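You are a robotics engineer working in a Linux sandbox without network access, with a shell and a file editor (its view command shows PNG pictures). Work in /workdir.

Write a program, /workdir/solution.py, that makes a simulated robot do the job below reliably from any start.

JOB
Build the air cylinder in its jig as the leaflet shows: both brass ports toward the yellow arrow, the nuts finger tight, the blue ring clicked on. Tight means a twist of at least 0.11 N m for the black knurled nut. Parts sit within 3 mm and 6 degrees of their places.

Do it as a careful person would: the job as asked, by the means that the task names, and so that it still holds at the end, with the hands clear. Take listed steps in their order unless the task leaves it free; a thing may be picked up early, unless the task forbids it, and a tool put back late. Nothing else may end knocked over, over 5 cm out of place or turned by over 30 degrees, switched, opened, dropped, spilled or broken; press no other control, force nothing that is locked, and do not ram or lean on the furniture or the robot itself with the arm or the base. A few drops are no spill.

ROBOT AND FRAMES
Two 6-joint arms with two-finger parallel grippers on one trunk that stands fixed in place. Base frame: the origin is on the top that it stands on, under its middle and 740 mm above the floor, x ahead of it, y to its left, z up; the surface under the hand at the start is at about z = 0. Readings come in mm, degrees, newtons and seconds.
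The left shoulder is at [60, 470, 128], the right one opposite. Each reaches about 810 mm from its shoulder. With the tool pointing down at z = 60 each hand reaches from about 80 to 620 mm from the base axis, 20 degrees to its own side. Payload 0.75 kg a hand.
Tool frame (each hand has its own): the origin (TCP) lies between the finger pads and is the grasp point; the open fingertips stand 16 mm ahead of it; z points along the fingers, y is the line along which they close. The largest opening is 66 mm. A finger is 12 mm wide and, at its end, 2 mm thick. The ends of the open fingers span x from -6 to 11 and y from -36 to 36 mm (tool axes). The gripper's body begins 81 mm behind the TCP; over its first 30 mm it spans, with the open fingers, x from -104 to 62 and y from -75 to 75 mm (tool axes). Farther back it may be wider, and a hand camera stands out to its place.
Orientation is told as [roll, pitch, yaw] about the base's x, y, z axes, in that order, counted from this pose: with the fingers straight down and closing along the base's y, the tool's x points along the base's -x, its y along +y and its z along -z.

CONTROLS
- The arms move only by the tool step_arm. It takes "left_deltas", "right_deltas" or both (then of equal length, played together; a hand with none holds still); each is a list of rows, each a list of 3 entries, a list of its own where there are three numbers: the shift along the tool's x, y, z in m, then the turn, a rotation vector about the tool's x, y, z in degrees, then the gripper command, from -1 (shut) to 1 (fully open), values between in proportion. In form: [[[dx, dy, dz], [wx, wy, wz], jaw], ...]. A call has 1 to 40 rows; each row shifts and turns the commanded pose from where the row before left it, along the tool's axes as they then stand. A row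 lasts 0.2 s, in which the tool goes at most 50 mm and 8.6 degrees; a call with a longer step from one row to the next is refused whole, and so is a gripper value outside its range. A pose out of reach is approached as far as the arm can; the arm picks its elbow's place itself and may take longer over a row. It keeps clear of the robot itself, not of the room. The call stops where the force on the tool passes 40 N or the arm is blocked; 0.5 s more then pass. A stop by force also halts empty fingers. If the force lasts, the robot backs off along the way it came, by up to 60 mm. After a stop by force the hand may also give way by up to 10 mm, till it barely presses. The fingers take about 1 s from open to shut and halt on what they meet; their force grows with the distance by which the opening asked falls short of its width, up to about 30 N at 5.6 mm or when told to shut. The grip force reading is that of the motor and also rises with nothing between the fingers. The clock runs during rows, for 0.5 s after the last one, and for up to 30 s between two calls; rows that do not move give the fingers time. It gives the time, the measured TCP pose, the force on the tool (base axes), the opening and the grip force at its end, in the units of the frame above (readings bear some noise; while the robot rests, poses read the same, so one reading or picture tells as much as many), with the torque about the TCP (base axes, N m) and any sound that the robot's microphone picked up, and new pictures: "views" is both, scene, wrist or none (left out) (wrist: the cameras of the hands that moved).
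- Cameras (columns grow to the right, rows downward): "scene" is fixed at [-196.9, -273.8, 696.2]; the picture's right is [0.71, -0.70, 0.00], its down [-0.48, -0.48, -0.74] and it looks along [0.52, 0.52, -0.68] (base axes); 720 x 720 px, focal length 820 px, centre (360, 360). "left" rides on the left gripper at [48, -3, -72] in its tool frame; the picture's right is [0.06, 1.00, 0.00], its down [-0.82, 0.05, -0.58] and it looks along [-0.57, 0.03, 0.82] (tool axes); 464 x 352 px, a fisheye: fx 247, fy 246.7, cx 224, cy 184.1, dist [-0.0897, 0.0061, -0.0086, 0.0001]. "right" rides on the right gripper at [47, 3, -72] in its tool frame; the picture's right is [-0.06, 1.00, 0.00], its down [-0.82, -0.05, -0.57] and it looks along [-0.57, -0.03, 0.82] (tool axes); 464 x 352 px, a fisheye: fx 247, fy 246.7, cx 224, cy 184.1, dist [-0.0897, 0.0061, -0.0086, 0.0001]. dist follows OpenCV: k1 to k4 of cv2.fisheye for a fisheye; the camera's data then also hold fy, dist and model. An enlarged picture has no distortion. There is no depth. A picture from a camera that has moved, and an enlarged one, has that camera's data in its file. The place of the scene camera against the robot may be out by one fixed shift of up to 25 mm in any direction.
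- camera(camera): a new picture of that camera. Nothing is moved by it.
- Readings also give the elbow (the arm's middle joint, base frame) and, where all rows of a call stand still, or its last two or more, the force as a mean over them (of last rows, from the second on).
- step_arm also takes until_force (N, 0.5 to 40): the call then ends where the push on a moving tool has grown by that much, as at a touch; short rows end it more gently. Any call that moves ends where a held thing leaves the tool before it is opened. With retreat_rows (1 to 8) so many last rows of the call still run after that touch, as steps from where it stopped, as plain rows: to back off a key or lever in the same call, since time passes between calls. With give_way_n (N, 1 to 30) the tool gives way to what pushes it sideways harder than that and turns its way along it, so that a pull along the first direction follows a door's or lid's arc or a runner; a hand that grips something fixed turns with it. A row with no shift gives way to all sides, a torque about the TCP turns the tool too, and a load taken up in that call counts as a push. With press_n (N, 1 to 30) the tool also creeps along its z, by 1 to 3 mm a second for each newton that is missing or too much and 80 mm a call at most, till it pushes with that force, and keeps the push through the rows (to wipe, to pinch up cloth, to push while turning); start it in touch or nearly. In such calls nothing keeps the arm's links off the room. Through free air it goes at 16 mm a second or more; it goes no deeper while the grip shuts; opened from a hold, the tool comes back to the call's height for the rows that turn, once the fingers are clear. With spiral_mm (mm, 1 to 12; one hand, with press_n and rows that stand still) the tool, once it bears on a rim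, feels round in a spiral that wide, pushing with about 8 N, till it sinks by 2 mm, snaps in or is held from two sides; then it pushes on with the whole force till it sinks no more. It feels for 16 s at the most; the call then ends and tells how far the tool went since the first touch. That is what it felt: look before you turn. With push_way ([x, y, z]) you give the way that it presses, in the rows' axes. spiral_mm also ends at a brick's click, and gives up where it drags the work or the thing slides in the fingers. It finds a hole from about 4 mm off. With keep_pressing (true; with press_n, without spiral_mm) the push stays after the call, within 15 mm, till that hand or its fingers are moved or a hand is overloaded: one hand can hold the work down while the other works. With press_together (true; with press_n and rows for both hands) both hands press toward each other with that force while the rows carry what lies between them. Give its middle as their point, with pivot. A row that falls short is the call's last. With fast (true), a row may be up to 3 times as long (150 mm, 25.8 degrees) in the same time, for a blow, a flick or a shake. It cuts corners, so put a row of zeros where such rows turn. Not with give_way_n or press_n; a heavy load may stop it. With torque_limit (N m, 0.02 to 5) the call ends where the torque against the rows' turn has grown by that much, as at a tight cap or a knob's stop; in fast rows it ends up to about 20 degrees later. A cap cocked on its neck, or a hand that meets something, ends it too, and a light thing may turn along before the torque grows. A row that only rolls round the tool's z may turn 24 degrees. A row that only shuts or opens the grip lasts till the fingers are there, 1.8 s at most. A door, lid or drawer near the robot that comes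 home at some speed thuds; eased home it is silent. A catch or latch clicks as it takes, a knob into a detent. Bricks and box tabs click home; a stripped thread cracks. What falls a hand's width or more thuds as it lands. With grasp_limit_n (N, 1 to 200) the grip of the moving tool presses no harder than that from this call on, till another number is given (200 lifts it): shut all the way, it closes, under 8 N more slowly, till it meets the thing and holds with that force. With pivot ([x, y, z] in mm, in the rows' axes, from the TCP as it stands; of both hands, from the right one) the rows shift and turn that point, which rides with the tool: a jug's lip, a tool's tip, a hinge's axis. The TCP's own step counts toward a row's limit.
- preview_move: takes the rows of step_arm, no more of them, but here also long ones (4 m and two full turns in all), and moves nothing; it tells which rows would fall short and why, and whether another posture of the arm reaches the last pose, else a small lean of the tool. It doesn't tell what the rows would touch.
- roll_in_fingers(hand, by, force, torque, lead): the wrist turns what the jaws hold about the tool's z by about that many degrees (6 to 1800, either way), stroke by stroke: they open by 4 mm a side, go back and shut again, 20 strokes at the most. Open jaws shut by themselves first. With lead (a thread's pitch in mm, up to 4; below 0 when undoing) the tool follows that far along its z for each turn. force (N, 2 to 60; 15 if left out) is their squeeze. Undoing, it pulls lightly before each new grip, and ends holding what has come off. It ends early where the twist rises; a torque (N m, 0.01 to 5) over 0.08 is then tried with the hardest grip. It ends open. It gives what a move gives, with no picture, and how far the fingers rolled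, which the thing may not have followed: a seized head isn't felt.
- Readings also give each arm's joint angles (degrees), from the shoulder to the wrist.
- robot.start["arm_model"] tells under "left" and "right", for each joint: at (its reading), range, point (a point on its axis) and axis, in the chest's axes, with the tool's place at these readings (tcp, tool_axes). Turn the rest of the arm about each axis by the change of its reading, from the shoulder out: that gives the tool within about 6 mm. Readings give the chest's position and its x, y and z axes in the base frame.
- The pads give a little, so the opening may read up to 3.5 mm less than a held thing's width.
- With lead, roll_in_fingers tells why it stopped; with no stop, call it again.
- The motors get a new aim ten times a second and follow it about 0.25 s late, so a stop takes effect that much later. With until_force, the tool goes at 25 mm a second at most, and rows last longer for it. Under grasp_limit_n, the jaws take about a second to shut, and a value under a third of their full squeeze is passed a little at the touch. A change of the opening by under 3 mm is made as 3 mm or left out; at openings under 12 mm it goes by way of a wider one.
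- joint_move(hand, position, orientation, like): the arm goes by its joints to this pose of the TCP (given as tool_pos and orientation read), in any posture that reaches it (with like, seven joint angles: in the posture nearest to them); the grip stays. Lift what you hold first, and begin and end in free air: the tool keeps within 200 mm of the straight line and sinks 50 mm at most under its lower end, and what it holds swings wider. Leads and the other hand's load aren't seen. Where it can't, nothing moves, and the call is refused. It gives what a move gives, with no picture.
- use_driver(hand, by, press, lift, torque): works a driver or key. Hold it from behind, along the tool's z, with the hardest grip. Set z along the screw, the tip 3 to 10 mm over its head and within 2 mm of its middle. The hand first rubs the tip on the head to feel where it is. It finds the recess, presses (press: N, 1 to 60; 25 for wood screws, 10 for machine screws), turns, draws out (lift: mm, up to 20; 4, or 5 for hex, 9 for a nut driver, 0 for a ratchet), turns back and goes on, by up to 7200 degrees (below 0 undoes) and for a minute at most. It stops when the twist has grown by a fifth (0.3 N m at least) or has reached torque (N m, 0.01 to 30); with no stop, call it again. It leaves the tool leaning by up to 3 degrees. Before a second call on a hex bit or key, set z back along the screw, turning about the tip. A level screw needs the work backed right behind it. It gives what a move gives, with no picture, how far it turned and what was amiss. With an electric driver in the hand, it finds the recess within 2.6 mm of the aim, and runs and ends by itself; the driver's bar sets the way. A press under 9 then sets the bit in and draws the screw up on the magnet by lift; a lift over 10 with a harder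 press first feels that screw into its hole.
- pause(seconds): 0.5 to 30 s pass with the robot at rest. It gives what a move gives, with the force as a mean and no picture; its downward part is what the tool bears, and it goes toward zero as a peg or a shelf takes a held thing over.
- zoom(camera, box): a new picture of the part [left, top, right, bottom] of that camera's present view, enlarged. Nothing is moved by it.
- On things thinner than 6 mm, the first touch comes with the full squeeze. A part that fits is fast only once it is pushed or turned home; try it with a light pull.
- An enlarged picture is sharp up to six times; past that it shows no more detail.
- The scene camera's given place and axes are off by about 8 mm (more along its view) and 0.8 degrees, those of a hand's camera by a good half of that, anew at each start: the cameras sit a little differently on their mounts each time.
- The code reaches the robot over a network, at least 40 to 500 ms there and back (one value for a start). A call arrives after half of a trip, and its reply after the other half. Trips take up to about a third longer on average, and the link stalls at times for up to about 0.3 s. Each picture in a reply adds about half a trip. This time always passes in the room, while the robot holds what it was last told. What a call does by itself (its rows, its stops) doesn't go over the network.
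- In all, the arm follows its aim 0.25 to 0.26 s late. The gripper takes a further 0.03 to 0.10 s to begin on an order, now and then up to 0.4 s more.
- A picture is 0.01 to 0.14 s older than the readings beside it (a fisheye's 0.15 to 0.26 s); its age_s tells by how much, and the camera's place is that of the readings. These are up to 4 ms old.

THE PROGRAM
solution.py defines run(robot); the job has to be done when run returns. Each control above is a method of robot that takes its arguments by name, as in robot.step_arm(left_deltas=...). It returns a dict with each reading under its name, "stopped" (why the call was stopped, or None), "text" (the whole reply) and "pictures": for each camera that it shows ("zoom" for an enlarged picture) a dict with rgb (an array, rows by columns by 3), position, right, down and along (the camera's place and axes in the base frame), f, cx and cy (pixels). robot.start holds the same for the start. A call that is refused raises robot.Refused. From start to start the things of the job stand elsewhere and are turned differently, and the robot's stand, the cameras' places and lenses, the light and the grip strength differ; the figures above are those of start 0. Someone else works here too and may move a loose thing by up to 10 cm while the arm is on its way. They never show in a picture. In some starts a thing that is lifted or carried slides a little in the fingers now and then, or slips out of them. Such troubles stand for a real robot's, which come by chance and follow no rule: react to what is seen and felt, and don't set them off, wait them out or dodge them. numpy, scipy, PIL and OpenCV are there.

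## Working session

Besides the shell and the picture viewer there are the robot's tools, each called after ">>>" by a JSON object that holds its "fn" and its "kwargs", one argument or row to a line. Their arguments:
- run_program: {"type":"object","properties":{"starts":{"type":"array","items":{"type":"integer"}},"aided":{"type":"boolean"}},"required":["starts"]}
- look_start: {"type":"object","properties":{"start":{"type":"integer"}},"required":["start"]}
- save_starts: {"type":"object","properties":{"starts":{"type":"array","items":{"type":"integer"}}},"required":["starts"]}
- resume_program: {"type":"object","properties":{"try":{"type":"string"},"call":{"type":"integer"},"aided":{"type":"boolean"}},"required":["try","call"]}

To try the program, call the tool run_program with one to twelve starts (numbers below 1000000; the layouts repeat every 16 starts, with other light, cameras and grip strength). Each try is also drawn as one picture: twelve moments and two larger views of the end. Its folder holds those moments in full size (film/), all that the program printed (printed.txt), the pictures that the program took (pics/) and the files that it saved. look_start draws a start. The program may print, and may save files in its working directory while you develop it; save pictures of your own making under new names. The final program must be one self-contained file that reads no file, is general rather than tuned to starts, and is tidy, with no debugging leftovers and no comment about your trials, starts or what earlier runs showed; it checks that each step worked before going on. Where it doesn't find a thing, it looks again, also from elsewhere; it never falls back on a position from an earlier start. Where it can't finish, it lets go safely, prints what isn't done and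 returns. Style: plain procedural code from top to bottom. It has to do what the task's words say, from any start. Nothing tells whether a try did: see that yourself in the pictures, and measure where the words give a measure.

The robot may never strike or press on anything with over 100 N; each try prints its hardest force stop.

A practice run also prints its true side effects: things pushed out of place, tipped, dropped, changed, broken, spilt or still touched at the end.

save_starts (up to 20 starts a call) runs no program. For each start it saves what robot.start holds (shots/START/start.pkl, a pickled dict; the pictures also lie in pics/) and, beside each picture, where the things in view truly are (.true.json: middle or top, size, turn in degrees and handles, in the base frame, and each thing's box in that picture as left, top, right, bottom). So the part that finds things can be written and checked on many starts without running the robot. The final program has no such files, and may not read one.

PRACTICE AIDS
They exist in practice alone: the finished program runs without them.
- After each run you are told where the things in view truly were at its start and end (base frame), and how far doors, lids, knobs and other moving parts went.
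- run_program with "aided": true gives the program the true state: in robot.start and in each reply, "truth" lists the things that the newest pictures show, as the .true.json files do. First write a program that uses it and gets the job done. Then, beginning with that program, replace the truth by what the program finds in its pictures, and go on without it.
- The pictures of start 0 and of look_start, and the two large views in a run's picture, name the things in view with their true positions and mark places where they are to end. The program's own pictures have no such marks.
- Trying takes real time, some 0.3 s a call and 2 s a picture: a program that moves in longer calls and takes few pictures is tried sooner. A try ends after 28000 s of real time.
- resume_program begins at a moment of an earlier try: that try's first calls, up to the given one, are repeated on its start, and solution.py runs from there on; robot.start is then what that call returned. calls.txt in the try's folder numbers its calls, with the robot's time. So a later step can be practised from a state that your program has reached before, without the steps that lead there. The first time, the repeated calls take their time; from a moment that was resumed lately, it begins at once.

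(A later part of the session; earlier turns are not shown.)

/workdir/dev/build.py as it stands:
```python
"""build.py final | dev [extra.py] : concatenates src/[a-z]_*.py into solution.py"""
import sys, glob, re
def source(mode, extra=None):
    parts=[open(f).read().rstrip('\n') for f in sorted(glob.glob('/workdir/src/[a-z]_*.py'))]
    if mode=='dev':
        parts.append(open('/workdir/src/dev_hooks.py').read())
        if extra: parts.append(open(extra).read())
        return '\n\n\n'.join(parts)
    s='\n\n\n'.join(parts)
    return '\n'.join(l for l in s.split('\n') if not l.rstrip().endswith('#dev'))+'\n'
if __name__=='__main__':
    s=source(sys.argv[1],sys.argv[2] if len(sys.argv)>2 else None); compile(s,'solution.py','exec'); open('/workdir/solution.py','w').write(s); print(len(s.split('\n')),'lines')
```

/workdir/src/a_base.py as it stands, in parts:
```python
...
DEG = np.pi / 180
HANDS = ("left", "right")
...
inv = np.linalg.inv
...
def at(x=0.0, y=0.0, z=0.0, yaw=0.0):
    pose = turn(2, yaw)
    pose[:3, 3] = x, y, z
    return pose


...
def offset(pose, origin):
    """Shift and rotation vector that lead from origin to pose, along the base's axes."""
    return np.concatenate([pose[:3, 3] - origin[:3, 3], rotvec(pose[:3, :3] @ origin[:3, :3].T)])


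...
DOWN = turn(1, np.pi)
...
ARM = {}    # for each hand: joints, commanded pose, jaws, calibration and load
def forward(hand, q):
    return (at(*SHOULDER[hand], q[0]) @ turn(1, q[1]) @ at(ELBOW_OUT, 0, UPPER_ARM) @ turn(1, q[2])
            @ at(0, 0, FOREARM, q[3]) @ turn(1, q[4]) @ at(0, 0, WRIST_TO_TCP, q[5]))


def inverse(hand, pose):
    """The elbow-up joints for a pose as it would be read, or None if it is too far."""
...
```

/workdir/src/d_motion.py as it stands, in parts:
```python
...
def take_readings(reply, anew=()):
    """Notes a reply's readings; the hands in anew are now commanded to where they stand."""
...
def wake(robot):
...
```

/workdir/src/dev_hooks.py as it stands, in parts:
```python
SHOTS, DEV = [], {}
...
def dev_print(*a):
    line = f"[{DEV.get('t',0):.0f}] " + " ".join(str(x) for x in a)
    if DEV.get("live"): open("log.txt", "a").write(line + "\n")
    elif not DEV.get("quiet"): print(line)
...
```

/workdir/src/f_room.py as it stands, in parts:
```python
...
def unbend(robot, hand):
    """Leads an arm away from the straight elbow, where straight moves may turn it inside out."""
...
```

```bash
cd /workdir && cat > dev/x_hyst.py <<'EOF'
def both(robot, paths):
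    n = max(len(p) for p in paths.values()); kw = {}
    for h, P in paths.items():
        rows = []
        for q in P + [P[-1]] * (n - len(P)):
            T = forward(h, q); s = offset(inv(ARM[h]["command"]) @ T, np.eye(4)); ARM[h]["command"] = T; ARM[h]["c"] = q
            rows.append([(s[:3] / 1000).tolist(), (s[3:] / DEG).tolist(), 1])
        kw[h + "_deltas"] = rows
    r = robot.step_arm(**kw); take_readings(r)
    if r["stopped"]: print(r["stopped"]); raise SystemExit
    return r
def run(robot):
    wake(robot); OUT = []
    dev_print("start", robot.start["right_joint angles"], robot.start["right_tool_pos"], robot.start["right_orientation"])
    if ARM["right"]["q"][2] < 35 * DEG:
        unbend(robot, "right"); r = DEV["reply"]
        dev_print("unbent", r["text"], ARM["right"]["command"].round(2))
        r = robot.step_arm(right_deltas=[[[0, 0, 0], [0, 0, 0], 1]] * 2); dev_print("still", r["text"])
        r = robot.step_arm(right_deltas=[[[0, 0, -.01], [0, 0, 0], 1]] * 2); dev_print("up", r["text"])
        return
    try:
      for post, homes in enumerate((((250, 60, 180), (330, -160, 180)), ((280, 300, 180), (280, -300, 180)))):
        home = {h: inverse(h, at(*p) @ DOWN) for h, p in zip(HANDS, homes)}
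        both(robot, {h: [ARM[h]["q"] + (home[h] - ARM[h]["q"]) * k / 25 for k in range(1, 26)] for h in HANDS})
        ramp = [-2.4] + list(np.arange(-2.1, 2.5, .3)) + list(np.arange(2.1, -2.5, -.3)) + [2.4, -2.4, 2.4, -2.4]
        for a in ramp:
            r = both(robot, {h: [home[h] + a * DEG * np.array([1, 1, -1, 1, 1, 1])] for h in HANDS})
            for h in HANDS: OUT.append((post, h, ARM[h]["c"], ARM[h]["q"], np.r_[r[h + "_contact_force"], r[h + "_torque"]]))
    except SystemExit: pass
    pickle.dump(OUT, open("log.pkl", "wb"))
EOF
python3 dev/build.py dev dev/x_hyst.py
```

```text
1840 lines
```

>>> {"fn": "run_program", "kwargs": {
  "starts": [3,5,9,11,12],
  "aided": true
}}

```text
start 3: the program ran to its end; ended at 5 s after 3 calls; force stops 0; side effects: none; picture: runs/024_start3/film.png
truly, at the start (base frame, mm): tie-rod end cap middle [50.0, -95.0, 60.0], turned -76.0 degrees; cylinder barrel middle [146.0, -66.0, 32.0], turned -156.0 degrees; piston middle [374.0, 186.0, 62.0], turned 143.0 degrees; front cap middle [325.0, 88.0, 16.0], turned 35.0 degrees; black knurled nut middle [248.0, -60.0, 8.0], turned -88.0 degrees; black knurled nut middle [108.0, 15.0, 8.0], turned -84.0 degrees; black knurled nut middle [368.0, 274.0, 8.0], turned -26.0 degrees; black knurled nut middle [174.0, 145.0, 8.0], turned -128.0 degrees; blue wiper ring middle [226.0, 190.0, 5.0], turned 2.0 degrees; leaflet middle [536.0, -51.0, 133.0], turned -91.0 degrees; brass knurled nut middle [268.0, -285.0, 14.0], turned 90.0 degrees; brass knurled nut middle [228.0, -285.0, 14.0], turned 90.0 degrees; nut block middle [203.0, 280.0, 5.0], turned -90.0 degrees; nut block middle [228.0, -285.0, 5.0], turned -90.0 degrees; brass knurled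 nut middle [188.0, -285.0, 14.0], turned 90.0 degrees; studded hub middle [207.0, -383.0, 25.0], turned -76.0 degrees
truly, at the end (base frame, mm): tie-rod end cap middle [50.0, -95.0, 60.0], turned -76.0 degrees; cylinder barrel middle [146.0, -66.0, 32.0], turned -156.0 degrees; piston middle [374.0, 186.0, 62.0], turned 143.0 degrees; front cap middle [325.0, 88.0, 16.0], turned 35.0 degrees; black knurled nut middle [248.0, -60.0, 8.0], turned -88.0 degrees; black knurled nut middle [108.0, 15.0, 8.0], turned -84.0 degrees; black knurled nut middle [368.0, 274.0, 8.0], turned -26.0 degrees; black knurled nut middle [174.0, 145.0, 8.0], turned -128.0 degrees; blue wiper ring middle [226.0, 190.0, 5.0], turned 2.0 degrees; brass knurled nut middle [228.0, -285.0, 14.0], turned 90.0 degrees; brass knurled nut middle [188.0, -285.0, 14.0], turned 90.0 degrees; brass knurled nut middle [268.0, -285.0, 14.0], turned 90.0 degrees; nut block middle [228.0, -285.0, 5.0], turned -90.0 degrees; studded hub middle [207.0, -383.0, 25.0], turned -76.0 degrees; nut block middle [203.0, 280.0, 5.0], turned -90.0 degrees; leaflet middle [536.0, -51.0, 133.0], turned -91.0 degrees

start 5: the program crashed; ended at 37 s after 35 calls; force stops 0; side effects: none; picture: runs/024_start5/film.png
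truly, at the start (base frame, mm): tie-rod end cap middle [305.0, 418.0, 60.0], turned -106.0 degrees; cylinder barrel middle [426.0, 3.0, 32.0], turned 33.0 degrees; piston middle [245.0, -69.0, 62.0], turned 10.0 degrees; front cap middle [347.0, -116.0, 16.0], turned -36.0 degrees; black knurled nut middle [319.0, 112.0, 8.0], turned 29.0 degrees; black knurled nut middle [445.0, 216.0, 8.0], turned 88.0 degrees; black knurled nut middle [133.0, 258.0, 8.0], turned -80.0 degrees; black knurled nut middle [362.0, 64.0, 8.0], turned 95.0 degrees; blue wiper ring middle [391.0, -199.0, 5.0], turned -93.0 degrees; nut block middle [253.0, 280.0, 5.0], turned -90.0 degrees; brass knurled nut middle [278.0, -285.0, 14.0], turned 90.0 degrees; brass knurled nut middle [318.0, -285.0, 14.0], turned 90.0 degrees; brass knurled nut middle [238.0, -285.0, 14.0], turned 90.0 degrees; nut block middle [278.0, -285.0, 5.0], turned -90.0 degrees; leaflet middle [594.0, -19.0, 133.0], turned -96.0 degrees; studded hub middle [257.0, -383.0, 25.0], turned -76.0 degrees
truly, at the end (base frame, mm): tie-rod end cap middle [305.0, 418.0, 60.0], turned -106.0 degrees; cylinder barrel middle [426.0, 3.0, 32.0], turned 33.0 degrees; piston middle [245.0, -69.0, 62.0], turned 10.0 degrees; front cap middle [347.0, -116.0, 16.0], turned -36.0 degrees; black knurled nut middle [319.0, 112.0, 8.0], turned 29.0 degrees; black knurled nut middle [445.0, 216.0, 8.0], turned 88.0 degrees; black knurled nut middle [133.0, 258.0, 8.0], turned -80.0 degrees; black knurled nut middle [362.0, 64.0, 8.0], turned 95.0 degrees; blue wiper ring middle [391.0, -199.0, 5.0], turned -93.0 degrees; brass knurled nut middle [318.0, -285.0, 14.0], turned 90.0 degrees; brass knurled nut middle [278.0, -285.0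, 14.0], turned 90.0 degrees; nut block middle [278.0, -285.0, 5.0], turned -90.0 degrees; brass knurled nut middle [238.0, -285.0, 14.0], turned 90.0 degrees; studded hub middle [257.0, -383.0, 25.0], turned -76.0 degrees; nut block middle [253.0, 280.0, 5.0], turned -90.0 degrees; bushed flex ring middle [368.0, -395.0, 7.0], turned -65.0 degrees
Traceback (most recent call last):
  File "solution.py", line 1836, in run
    r = both(robot, {h: [home[h] + a * DEG * np.array([1, 1, -1, 1, 1, 1])] for h in HANDS})
  File "solution.py", line 1818, in both
    r = robot.step_arm(**kw); take_readings(r)
Refused: row 1 steps farther than a row can; nothing moved

start 9: the program ran to its end; ended at 4 s after 3 calls; force stops 0; side effects: none; picture: runs/024_start9/film.png
truly, at the start (base frame, mm): tie-rod end cap middle [343.0, 59.0, 60.0], turned -5.0 degrees; cylinder barrel middle [415.0, -19.0, 32.0], turned 106.0 degrees; piston middle [347.0, 227.0, 62.0], turned -24.0 degrees; front cap middle [224.0, -91.0, 16.0], turned 104.0 degrees; black knurled nut middle [248.0, 140.0, 8.0], turned 124.0 degrees; black knurled nut middle [349.0, 343.0, 8.0], turned 41.0 degrees; black knurled nut middle [205.0, 206.0, 8.0], turned -65.0 degrees; black knurled nut middle [289.0, 354.0, 8.0], turned 18.0 degrees; blue wiper ring middle [184.0, 9.0, 5.0], turned 31.0 degrees; nut block middle [253.0, 280.0, 5.0], turned -90.0 degrees; leaflet middle [601.0, -37.0, 133.0], turned -97.0 degrees; brass knurled nut middle [278.0, -285.0, 14.0], turned 90.0 degrees; brass knurled nut middle [318.0, -285.0, 14.0], turned 90.0 degrees; brass knurled nut middle [238.0, -285.0, 14.0], turned 90.0 degrees; nut block middle [278.0, -285.0, 5.0], turned -90.0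 degrees; studded hub middle [257.0, -383.0, 25.0], turned -76.0 degrees
truly, at the end (base frame, mm): tie-rod end cap middle [343.0, 59.0, 60.0], turned -5.0 degrees; cylinder barrel middle [415.0, -19.0, 32.0], turned 106.0 degrees; piston middle [347.0, 227.0, 62.0], turned -24.0 degrees; front cap middle [224.0, -91.0, 16.0], turned 104.0 degrees; black knurled nut middle [248.0, 140.0, 8.0], turned 124.0 degrees; black knurled nut middle [349.0, 343.0, 8.0], turned 41.0 degrees; black knurled nut middle [205.0, 206.0, 8.0], turned -65.0 degrees; black knurled nut middle [289.0, 354.0, 8.0], turned 18.0 degrees; blue wiper ring middle [184.0, 9.0, 5.0], turned 31.0 degrees; brass knurled nut middle [238.0, -285.0, 14.0], turned 90.0 degrees; brass knurled nut middle [278.0, -285.0, 14.0], turned 90.0 degrees; nut block middle [278.0, -285.0, 5.0], turned -90.0 degrees; nut block middle [253.0, 280.0, 5.0], turned -90.0 degrees; brass knurled nut middle [318.0, -285.0, 14.0], turned 90.0 degrees; studded hub middle [257.0, -383.0, 25.0], turned -76.0 degrees; bushed flex ring middle [368.0, -395.0, 7.0], turned -65.0 degrees

start 11: the program crashed; ended at 39 s after 35 calls; force stops 0; side effects: none; picture: runs/024_start11/film.png
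truly, at the start (base frame, mm): tie-rod end cap middle [390.0, -46.0, 60.0], turned -67.0 degrees; cylinder barrel middle [293.0, -156.0, 32.0], turned -13.0 degrees; piston middle [223.0, 388.0, 62.0], turned -66.0 degrees; front cap middle [176.0, -132.0, 16.0], turned 76.0 degrees; black knurled nut middle [261.0, 159.0, 8.0], turned 28.0 degrees; black knurled nut middle [155.0, 42.0, 8.0], turned -130.0 degrees; black knurled nut middle [142.0, 106.0, 8.0], turned -159.0 degrees; black knurled nut middle [361.0, 134.0, 8.0], turned 113.0 degrees; blue wiper ring middle [396.0, 89.0, 5.0], turned 130.0 degrees; brass knurled nut middle [278.0, -285.0, 14.0], turned 90.0 degrees; brass knurled nut middle [318.0, -285.0, 14.0], turned 90.0 degrees; brass knurled nut middle [238.0, -285.0, 14.0], turned 90.0 degrees; nut block middle [278.0, -285.0, 5.0], turned -90.0 degrees; leaflet middle [591.0, 68.0, 133.0], turned -92.0 degrees; nut block middle [253.0, 280.0, 5.0], turned -90.0 degrees; studded hub middle [257.0, -383.0, 25.0], turned -76.0 degrees
truly, at the end (base frame, mm): tie-rod end cap middle [390.0, -46.0, 60.0], turned -67.0 degrees; cylinder barrel middle [293.0, -156.0, 32.0], turned -13.0 degrees; piston middle [223.0, 388.0, 62.0], turned -66.0 degrees; front cap middle [176.0, -132.0, 16.0], turned 76.0 degrees; black knurled nut middle [261.0, 159.0, 8.0], turned 28.0 degrees; black knurled nut middle [155.0, 42.0, 8.0], turned -130.0 degrees; black knurled nut middle [142.0, 106.0, 8.0], turned -159.0 degrees; black knurled nut middle [361.0, 134.0, 8.0], turned 113.0 degrees; blue wiper ring middle [396.0, 89.0, 5.0], turned 130.0 degrees; brass knurled nut middle [318.0, -285.0, 14.0], turned 90.0 degrees; brass knurled nut middle [278.0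, -285.0, 14.0], turned 90.0 degrees; nut block middle [278.0, -285.0, 5.0], turned -90.0 degrees; brass knurled nut middle [238.0, -285.0, 14.0], turned 90.0 degrees; studded hub middle [257.0, -383.0, 25.0], turned -76.0 degrees; bushed flex ring middle [368.0, -395.0, 7.0], turned -65.0 degrees; nut block middle [253.0, 280.0, 5.0], turned -90.0 degrees
Traceback (most recent call last):
  File "solution.py", line 1836, in run
    r = both(robot, {h: [home[h] + a * DEG * np.array([1, 1, -1, 1, 1, 1])] for h in HANDS})
  File "solution.py", line 1818, in both
    r = robot.step_arm(**kw); take_readings(r)
Refused: row 1 steps farther than a row can; nothing moved

start 12: the program crashed; ended at 37 s after 35 calls; force stops 0; side effects: none; picture: runs/024_start12/film.png
truly, at the start (base frame, mm): tie-rod end cap middle [291.0, 154.0, 60.0], turned 58.0 degrees; cylinder barrel middle [368.0, -19.0, 32.0], turned 115.0 degrees; piston middle [84.0, 77.0, 62.0], turned 102.0 degrees; front cap middle [427.0, 88.0, 16.0], turned 72.0 degrees; black knurled nut middle [346.0, 45.0, 8.0], turned -144.0 degrees; black knurled nut middle [305.0, -66.0, 8.0], turned 44.0 degrees; black knurled nut middle [180.0, 266.0, 8.0], turned -38.0 degrees; black knurled nut middle [185.0, 205.0, 8.0], turned 11.0 degrees; blue wiper ring middle [192.0, -166.0, 5.0], turned 44.0 degrees; brass knurled nut middle [318.0, -285.0, 14.0], turned 90.0 degrees; brass knurled nut middle [278.0, -285.0, 14.0], turned 90.0 degrees; leaflet middle [602.0, 57.0, 133.0], turned -84.0 degrees; nut block middle [278.0, -285.0, 5.0], turned -90.0 degrees; brass knurled nut middle [238.0, -285.0, 14.0], turned 90.0 degrees; nut block middle [253.0, 280.0, 5.0], turned -90.0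 degrees; studded hub middle [257.0, -383.0, 25.0], turned -76.0 degrees
truly, at the end (base frame, mm): tie-rod end cap middle [291.0, 154.0, 60.0], turned 58.0 degrees; cylinder barrel middle [368.0, -19.0, 32.0], turned 115.0 degrees; piston middle [84.0, 77.0, 62.0], turned 102.0 degrees; front cap middle [427.0, 88.0, 16.0], turned 72.0 degrees; black knurled nut middle [346.0, 45.0, 8.0], turned -144.0 degrees; black knurled nut middle [305.0, -66.0, 8.0], turned 44.0 degrees; black knurled nut middle [180.0, 266.0, 8.0], turned -38.0 degrees; black knurled nut middle [185.0, 205.0, 8.0], turned 11.0 degrees; blue wiper ring middle [192.0, -166.0, 5.0], turned 44.0 degrees; brass knurled nut middle [318.0, -285.0, 14.0], turned 90.0 degrees; brass knurled nut middle [278.0, -285.0, 14.0], turned 90.0 degrees; nut block middle [278.0, -285.0, 5.0], turned -90.0 degrees; brass knurled nut middle [238.0, -285.0, 14.0], turned 90.0 degrees; studded hub middle [257.0, -383.0, 25.0], turned -76.0 degrees; bushed flex ring middle [368.0, -395.0, 7.0], turned -65.0 degrees; nut block middle [253.0, 280.0, 5.0], turned -90.0 degrees
Traceback (most recent call last):
  File "solution.py", line 1836, in run
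    r = both(robot, {h: [home[h] + a * DEG * np.array([1, 1, -1, 1, 1, 1])] for h in HANDS})
  File "solution.py", line 1818, in both
    r = robot.step_arm(**kw); take_readings(r)
Refused: row 1 steps farther than a row can; nothing moved
```

```bash
cd /workdir && ls && wc -l src/*.py
```

```text
dev
pics
runs
shots
solution.py
src
start0
  182 src/a_base.py
  152 src/b_shapes.py
  228 src/c_vision.py
  119 src/d_motion.py
   46 src/dev_hooks.py
  112 src/e_calibrate.py
  134 src/f_room.py
  257 src/g_survey.py
   91 src/h_plan.py
   97 src/i_handle.py
  181 src/j_build.py
  105 src/k_finish.py
   78 src/l_run.py
 1782 total
```

```bash
cd /workdir && cat src/a_base.py src/b_shapes.py
```

```text
"""Builds the tie-rod air cylinder in its jig.

Lengths are in mm and angles in radians unless a name or a remark says otherwise. A pose is a
4 x 4 matrix. A part's frame has its origin in the middle of its foot and its port toward -x.
"""
import itertools
import pickle  #dev
import time  #dev

import cv2
import numpy as np
from scipy.spatial import ConvexHull
from scipy.spatial.transform import Rotation

DEG = np.pi / 180
HANDS = ("left", "right")
CORNERS = ((1, 1), (-1, 1), (-1, -1), (1, -1))
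inv = np.linalg.inv
norm = np.linalg.norm


class Trouble(Exception):
    """A step did not work out."""


# ---------------------------------------------------------------- poses

def turn(axis, angle):
    """The pose that turns by angle about the x (0), y (1) or z (2) axis."""
    pose = np.eye(4)
    i, j = (axis + 1) % 3, (axis + 2) % 3
    pose[i, i] = pose[j, j] = np.cos(angle)
    pose[j, i] = np.sin(angle)
    pose[i, j] = -pose[j, i]
    return pose


def at(x=0.0, y=0.0, z=0.0, yaw=0.0):
    pose = turn(2, yaw)
    pose[:3, 3] = x, y, z
    return pose


def nudge(step):
    """The pose given by a shift and a rotation vector."""
    pose = at(*step[:3])
    pose[:3, :3] = cv2.Rodrigues(np.array(step[3:], float))[0]
    return pose


def rotvec(matrix):
    axis = np.array([matrix[2, 1] - matrix[1, 2], matrix[0, 2] - matrix[2, 0], matrix[1, 0] - matrix[0, 1]])
    size = np.sqrt(axis @ axis) + 1e-15
    return axis * np.arctan2(size, matrix[0, 0] + matrix[1, 1] + matrix[2, 2] - 1) / size


def offset(pose, origin):
    """Shift and rotation vector that lead from origin to pose, along the base's axes."""
    return np.concatenate([pose[:3, 3] - origin[:3, 3], rotvec(pose[:3, :3] @ origin[:3, :3].T)])


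def carry(pose, points):
    return np.asarray(points, float) @ pose[:3, :3].T + pose[:3, 3]


def yaw_of(pose):
    return np.arctan2(pose[1, 0], pose[0, 0])


def tilt_of(pose):
    return np.arccos(np.clip(pose[2, 2], -1, 1))


def wrap(angle):
    return (angle + np.pi) % (2 * np.pi) - np.pi


def apart(a, b):
    """The level distance between two poses."""
    return norm(a[:2, 3] - b[:2, 3])


def raised(pose, height):
    return at(z=height) @ pose


DOWN = turn(1, np.pi)


# ---------------------------------------------------------------- arm kinematics

SHOULDER = {"left": np.array([60, 470, 128.1]), "right": np.array([60, -470, 128.1])}
MIRROR = {"left": np.array([-1, 1, 1, -1, 1, -1]), "right": np.ones(6)}
ELBOW_OUT, UPPER_ARM, FOREARM, WRIST_TO_TCP = 59.55, 300.0, 300.0, 199.9
JOINT_LOW = np.array([-170, -95, 22, -120, 15, -170]) * DEG
JOINT_HIGH = np.array([170, 66, 170, 120, 121, 170]) * DEG

# What the readings miss: joint offsets, the shoulder's place and lean, the sag of three joints
# and the camera's seat on the gripper. FLAW_SIZE is how large each usually is.
FLAW_SIZE = np.r_[np.array([1, 1, 1, 2.5, 2.5, 2.5]) * DEG, 8, 8, 8, np.array([.3, .3, .5, .5, .3]) * DEG,
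                  4, 4, 4, np.full(3, .4 * DEG)]
USUAL_SAG = np.array([-.7, -.35, 0]) * DEG

ARM = {}    # for each hand: joints, commanded pose, jaws, calibration and load


def forward(hand, q):
    return (at(*SHOULDER[hand], q[0]) @ turn(1, q[1]) @ at(ELBOW_OUT, 0, UPPER_ARM) @ turn(1, q[2])
            @ at(0, 0, FOREARM, q[3]) @ turn(1, q[4]) @ at(0, 0, WRIST_TO_TCP, q[5]))


def inverse(hand, pose):
    """The elbow-up joints for a pose as it would be read, or None if it is too far."""
    wrist = pose[:3, 3] - WRIST_TO_TCP * pose[:3, 2] - SHOULDER[hand]
    upper, crook = np.hypot(ELBOW_OUT, UPPER_ARM), np.arctan2(ELBOW_OUT, UPPER_ARM)
    cosine = (wrist @ wrist - upper ** 2 - FOREARM ** 2) / (2 * upper * FOREARM)
    if abs(cosine) > 1:
        return None
    bend = np.arccos(cosine)
    waist = np.arctan2(wrist[1], wrist[0])
    shoulder = (np.arctan2(np.hypot(*wrist[:2]), wrist[2]) - crook
                - np.arctan2(FOREARM * np.sin(bend), upper + FOREARM * cosine))
    rest = (turn(2, waist) @ turn(1, shoulder + bend + crook))[:3, :3].T @ pose[:3, :3]
    return np.array([waist, shoulder, bend + crook, np.arctan2(rest[1, 2], rest[0, 2]),
                     np.arccos(np.clip(rest[2, 2], -1, 1)), np.arctan2(rest[2, 1], -rest[2, 0])])


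def joint_error(q, flaws):
    """How far the joints truly stand from their readings q."""
    fore, tool = np.sin(q[1] + q[2]), np.sin(q[1] + q[2] + q[4])
    weight = np.array([.6 * np.sin(q[1] + .2) + .4 * fore + .1 * tool - .7, fore + .25 * tool - 1, tool])
    error = flaws[:6].copy()
    error[[1, 2, 4]] += (flaws[11:14] + USUAL_SAG) * weight
    return error


def stand_error(hand, flaws):
    return nudge([*(SHOULDER[hand] + flaws[6:9]), *flaws[9:11], 0]) @ at(*-SHOULDER[hand])


def true_pose(hand, q, flaws=None):
    """Where the tool truly is when the joints read q."""
    flaws = ARM[hand]["flaws"] if flaws is None else flaws
    return stand_error(hand, flaws) @ forward(hand, q + joint_error(q, flaws))


def joints_for(hand, pose):
    """The joint readings at which the tool truly is at pose, or None if it is out of reach."""
    flaws = ARM[hand]["flaws"]
    q = bent = inverse(hand, inv(stand_error(hand, flaws)) @ pose)
    if bent is None:
        return None
    for _ in range(3):
        q = bent - joint_error(q, flaws)
    return q if (q > JOINT_LOW).all() and (q < JOINT_HIGH).all() else None


def camera_seat(hand, flaws=None):
    """The pose of a hand's camera in its tool frame."""
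    flaws = ARM[hand]["flaws"] if flaws is None else flaws
    return at(*flaws[14:17]) @ ARM[hand]["seat"] @ nudge([0, 0, 0, *flaws[17:20]])


def tool_pose(hand):
    return true_pose(hand, ARM[hand]["q"])


def read_pose(reply, hand):
    pose = at(*reply[hand + "_tool_pos"])
    pose[:3, :3] = Rotation.from_euler("xyz", reply[hand + "_orientation"], degrees=True).as_matrix()
    return pose @ DOWN


def read_joints(reply, hand):
    """The joint angles, sharpened with the reading of the tool's pose."""
    q = np.delete(reply[hand + "_joint angles"], 2) * MIRROR[hand] * DEG
    pose = forward(hand, q)
    slopes = np.array([offset(forward(hand, q + 1e-5 * unit), pose) / 1e-5 for unit in np.eye(6)]).T
    trust = 1 / np.r_[np.full(3, .12), np.full(3, .045 * DEG)]
    rows = np.vstack([slopes * trust[:, None], np.eye(6) / (.04 * DEG)])
    misses = np.r_[offset(read_pose(reply, hand), pose) * trust, np.zeros(6)]
    return q + np.linalg.lstsq(rows, misses, rcond=None)[0]
# ---------------------------------------------------------------- shapes
# A shape has edges (rows of a point and its tangent), upright tubes whose outline depends on the
# view (x, y, radius, foot, top), and solids that hide what lies behind them: convex blocks (rows
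# of planes) and upright rounds (x, y, bore radius, radius, foot, top).

ROD_OUT, ROD_TOP = 22.0, 120.0
PLATE_TOP, CAP_THICK, SPIGOT, BARREL_LONG, PISTON_LONG = 10.0, 24.0, 5.0, 64.0, 123.0
NUT_TALL = 16.0


def line(start, end, count):
    start, way = np.array(start, float), np.subtract(end, start, dtype=float)
    return np.c_[start + (np.arange(count)[:, None] + .5) / count * way, np.tile(way / norm(way), (count, 1))]


def circle(radius, z, count, x=0.0, y=0.0):
    angle = (np.arange(count) + .5) * 2 * np.pi / count
    cos, sin = np.cos(angle), np.sin(angle)
    return np.c_[x + radius * cos, y + radius * sin, np.full(count, z), -sin, cos, np.zeros(count)]


def outline(corners, count):
    return np.vstack([line(a, b, count) for a, b in zip(corners, corners[1:] + corners[:1])])


def moved(pose, edges):
    return np.c_[carry(pose, edges[:, :3]), edges[:, 3:] @ pose[:3, :3].T]


def fourfold(*edges):
    return np.vstack([moved(turn(2, k * np.pi / 2), np.vstack(edges)) for k in range(4)])


def hull(points):
    return np.unique(ConvexHull(points).equations.round(6), axis=0)


def box(xs, ys, zs):
    return hull(list(itertools.product(xs, ys, zs)))


def shape(edges, tubes=(), blocks=(), rounds=()):
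    return {"edges": np.vstack(edges), "tubes": list(tubes), "blocks": list(blocks), "rounds": list(rounds)}


def cap_outline(z):
    return fourfold(line([28.9, -22, z], [28.9, 22, z], 16), circle(6.9, z, 16, 22, 22)[:4])


def cap_block(foot):
    rim = fourfold(circle(7, 0, 8, 22, 22)[:2], line([29, -44, 0], [29, 44, 0], 2))[:, :2]
    return hull([[x, y, z] for x, y in rim for z in (foot, foot + CAP_THICK)])


def finger_shape(gap):
    edges, blocks = [], []
    for side in (1, -1):
        def point(x, y, z):
            return [x, side * (gap / 2 + y - .1), z]
        edges += [line(point(9.57, 0, 16), point(-.44, 0, 16), 10),
                  line(point(-.44, 0, 16), point(-10.76, 2.86, -14), 20),
                  line(point(9.57, 1.62, 16), point(13.3, 11, -4), 20)]
        blocks.append(hull([point(x, y, 17) for x in (-1.5, 10.5) for y in (0, 3)]
                           + [point(x, y, -64) for x in (-29, 27) for y in (3, 44)]))
    return shape(edges, blocks=blocks)


RODS = [(a * ROD_OUT, b * ROD_OUT) for a, b in CORNERS]
PLATE = np.array([55.4, 59.4])
BOLTS = [(a * 44.95, b * 48.95) for a, b in CORNERS]
SHAPES = {
    "jig": shape(
        [outline([[*(PLATE * corner), PLATE_TOP] for corner in CORNERS], 24),
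         outline([[-39.7, 0, PLATE_TOP], [-54, 12.3, PLATE_TOP], [-54, -12.3, PLATE_TOP]], 8),
         fourfold(outline([[35 + 3.58 * a, 16.1 * b, 17.8] for a, b in CORNERS], 6),
                  line([29.45, -16, 15.6], [29.45, 16, 15.6], 6)),
         *[circle(8.75, 11.6, 18, x, y) for x, y in BOLTS]],
        blocks=[box((-PLATE[0], PLATE[0]), (-PLATE[1], PLATE[1]), (0, PLATE_TOP))],
        rounds=[(x, y, 0, 6.5, 0, 17) for x, y in BOLTS]),
    "end cap": shape(
        [cap_outline(23.6), cap_outline(0), circle(17.8, 29, 36), circle(19.7, 27, 36),
         *[circle(2.05, ROD_TOP, 8, x, y) for x, y in RODS]],
        tubes=[(x, y, 2.92, CAP_THICK, ROD_TOP - 3) for x, y in RODS],
        blocks=[cap_block(0)],
        rounds=[(0, 0, 0, 19.7, 0, 27)] + [(x, y, 0, 3, 0, ROD_TOP - 1.5) for x, y in RODS]),
    "barrel": shape(
        [circle(22.9, BARREL_LONG - .2, 48), circle(20.4, BARREL_LONG - .2, 48), circle(23, 0, 36)],
        tubes=[(0, 0, 23, 0, BARREL_LONG)],
        rounds=[(0, 0, 20.2, 23, 0, BARREL_LONG)]),
    "piston": shape(
        [circle(18.9, 16.8, 36), circle(7.98, 16.8, 14), circle(4.9, PISTON_LONG, 16),
         *[circle(19.65, z, 24) for z in (2, 4.6, 11.1, 13.7)]],
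        tubes=[(0, 0, 19.65, 1, 16), (0, 0, 7.98, 17, 96), (0, 0, 5.5, 109, PISTON_LONG - 2)],
        rounds=[(0, 0, 0, 19.65, 0, 16), (0, 0, 0, 8, 0, 101), (0, 0, 0, 5.5, 0, PISTON_LONG - 1)]),
    "front cap": shape(
        [cap_outline(28.8), cap_outline(SPIGOT), circle(13.8, 32, 28), circle(8.45, 32, 22),
         *[circle(3.46, 29, 12, x, y) for x, y in RODS]],
        blocks=[cap_block(SPIGOT)],
        rounds=[(0, 0, 0, 13.8, 0, 32)]),
    "ring": shape(
        [circle(13, 0, 30), circle(13, 8.2, 30), circle(11, 9, 16), circle(8.2, 11, 26), circle(8.25, .1, 20)],
        tubes=[(0, 0, 13, 0, 8.2)],
        rounds=[(0, 0, 8.2, 13, 0, 8.2), (0, 0, 8.2, 9.2, 0, 10.9)]),
    "nut": shape(
        [circle(7.9, 15.8, 28), circle(7.9, 3.4, 28), circle(6.5, 0, 20), circle(3.35, NUT_TALL, 16)],
        tubes=[(0, 0, 7.9, 3.4, NUT_TALL)],
        rounds=[(0, 0, 0, 7.9, 3.4, NUT_TALL), (0, 0, 0, 6.5, 0, NUT_TALL)]),
}
TALL = {kind: solid["edges"][:, 2].max() for kind, solid in SHAPES.items()}
WIDE = {kind: norm(solid["edges"][:, :2], axis=1).max() for kind, solid in SHAPES.items()}


def hidden(points, eye, solid):
    """Which points a shape hides from the eye; all are given in the shape's frame."""
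    skin = .35
    ray = eye - points
    ray /= norm(ray, axis=1)[:, None]
    ray[np.abs(ray) < 1e-9] = 1e-9
    hit = np.zeros(len(points), bool)
    for planes in solid["blocks"]:
        closing = ray @ planes[:, :3].T + 1e-12
        reach = -(points @ planes[:, :3].T + planes[:, 3] + skin) / closing
        hit |= np.where(closing < 0, reach, 0).max(1).clip(0) < np.where(closing > 0, reach, np.inf).min(1)
    level = (ray[:, :2] ** 2).sum(1)
    for x, y, bore, radius, foot, top in solid["rounds"]:
        ends = (np.array([[foot + skin], [top - skin]]) - points[:, 2]) / ray[:, 2]
        beside = points[:, :2] - [x, y]
        nearest = -(beside * ray[:, :2]).sum(1) / level
        miss = (beside ** 2).sum(1) / level - nearest ** 2
        half = np.sqrt(((radius - skin) ** 2 / level - miss).clip(0))
        enter, leave = np.maximum(ends.min(0), nearest - half).clip(0), np.minimum(ends.max(0), nearest + half)
        inner = np.sqrt(((bore + skin) ** 2 / level - miss).clip(0)) if bore else -np.inf
        hit |= (enter < leave) & ((enter < nearest - inner) | (leave > nearest + inner))
    return hit


def seen_edges(solid, pose, eye, others=()):
    """The edges of a shape, in its frame, that the eye can see past the other (shape, pose) pairs."""
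    local = carry(inv(pose), eye)
    edges = [solid["edges"]]
    for x, y, radius, foot, top in solid["tubes"]:
        toward = np.arctan2(local[1] - y, local[0] - x)
        half = np.arccos(min(1, radius / (np.hypot(local[0] - x, local[1] - y) + 1e-9)))
        for angle in (toward + half, toward - half):
            side = [x + radius * np.cos(angle), y + radius * np.sin(angle)]
            edges.append(line(side + [foot], side + [top], int(3 + (top - foot) / 6)))
    edges = np.vstack(edges)
    edges = edges[~hidden(edges[:, :3], local, solid)]
    for other, place in others:
        back = inv(place)
        edges = edges[~hidden(carry(back @ pose, edges[:, :3]), carry(back, eye), other)]
    return edges
```

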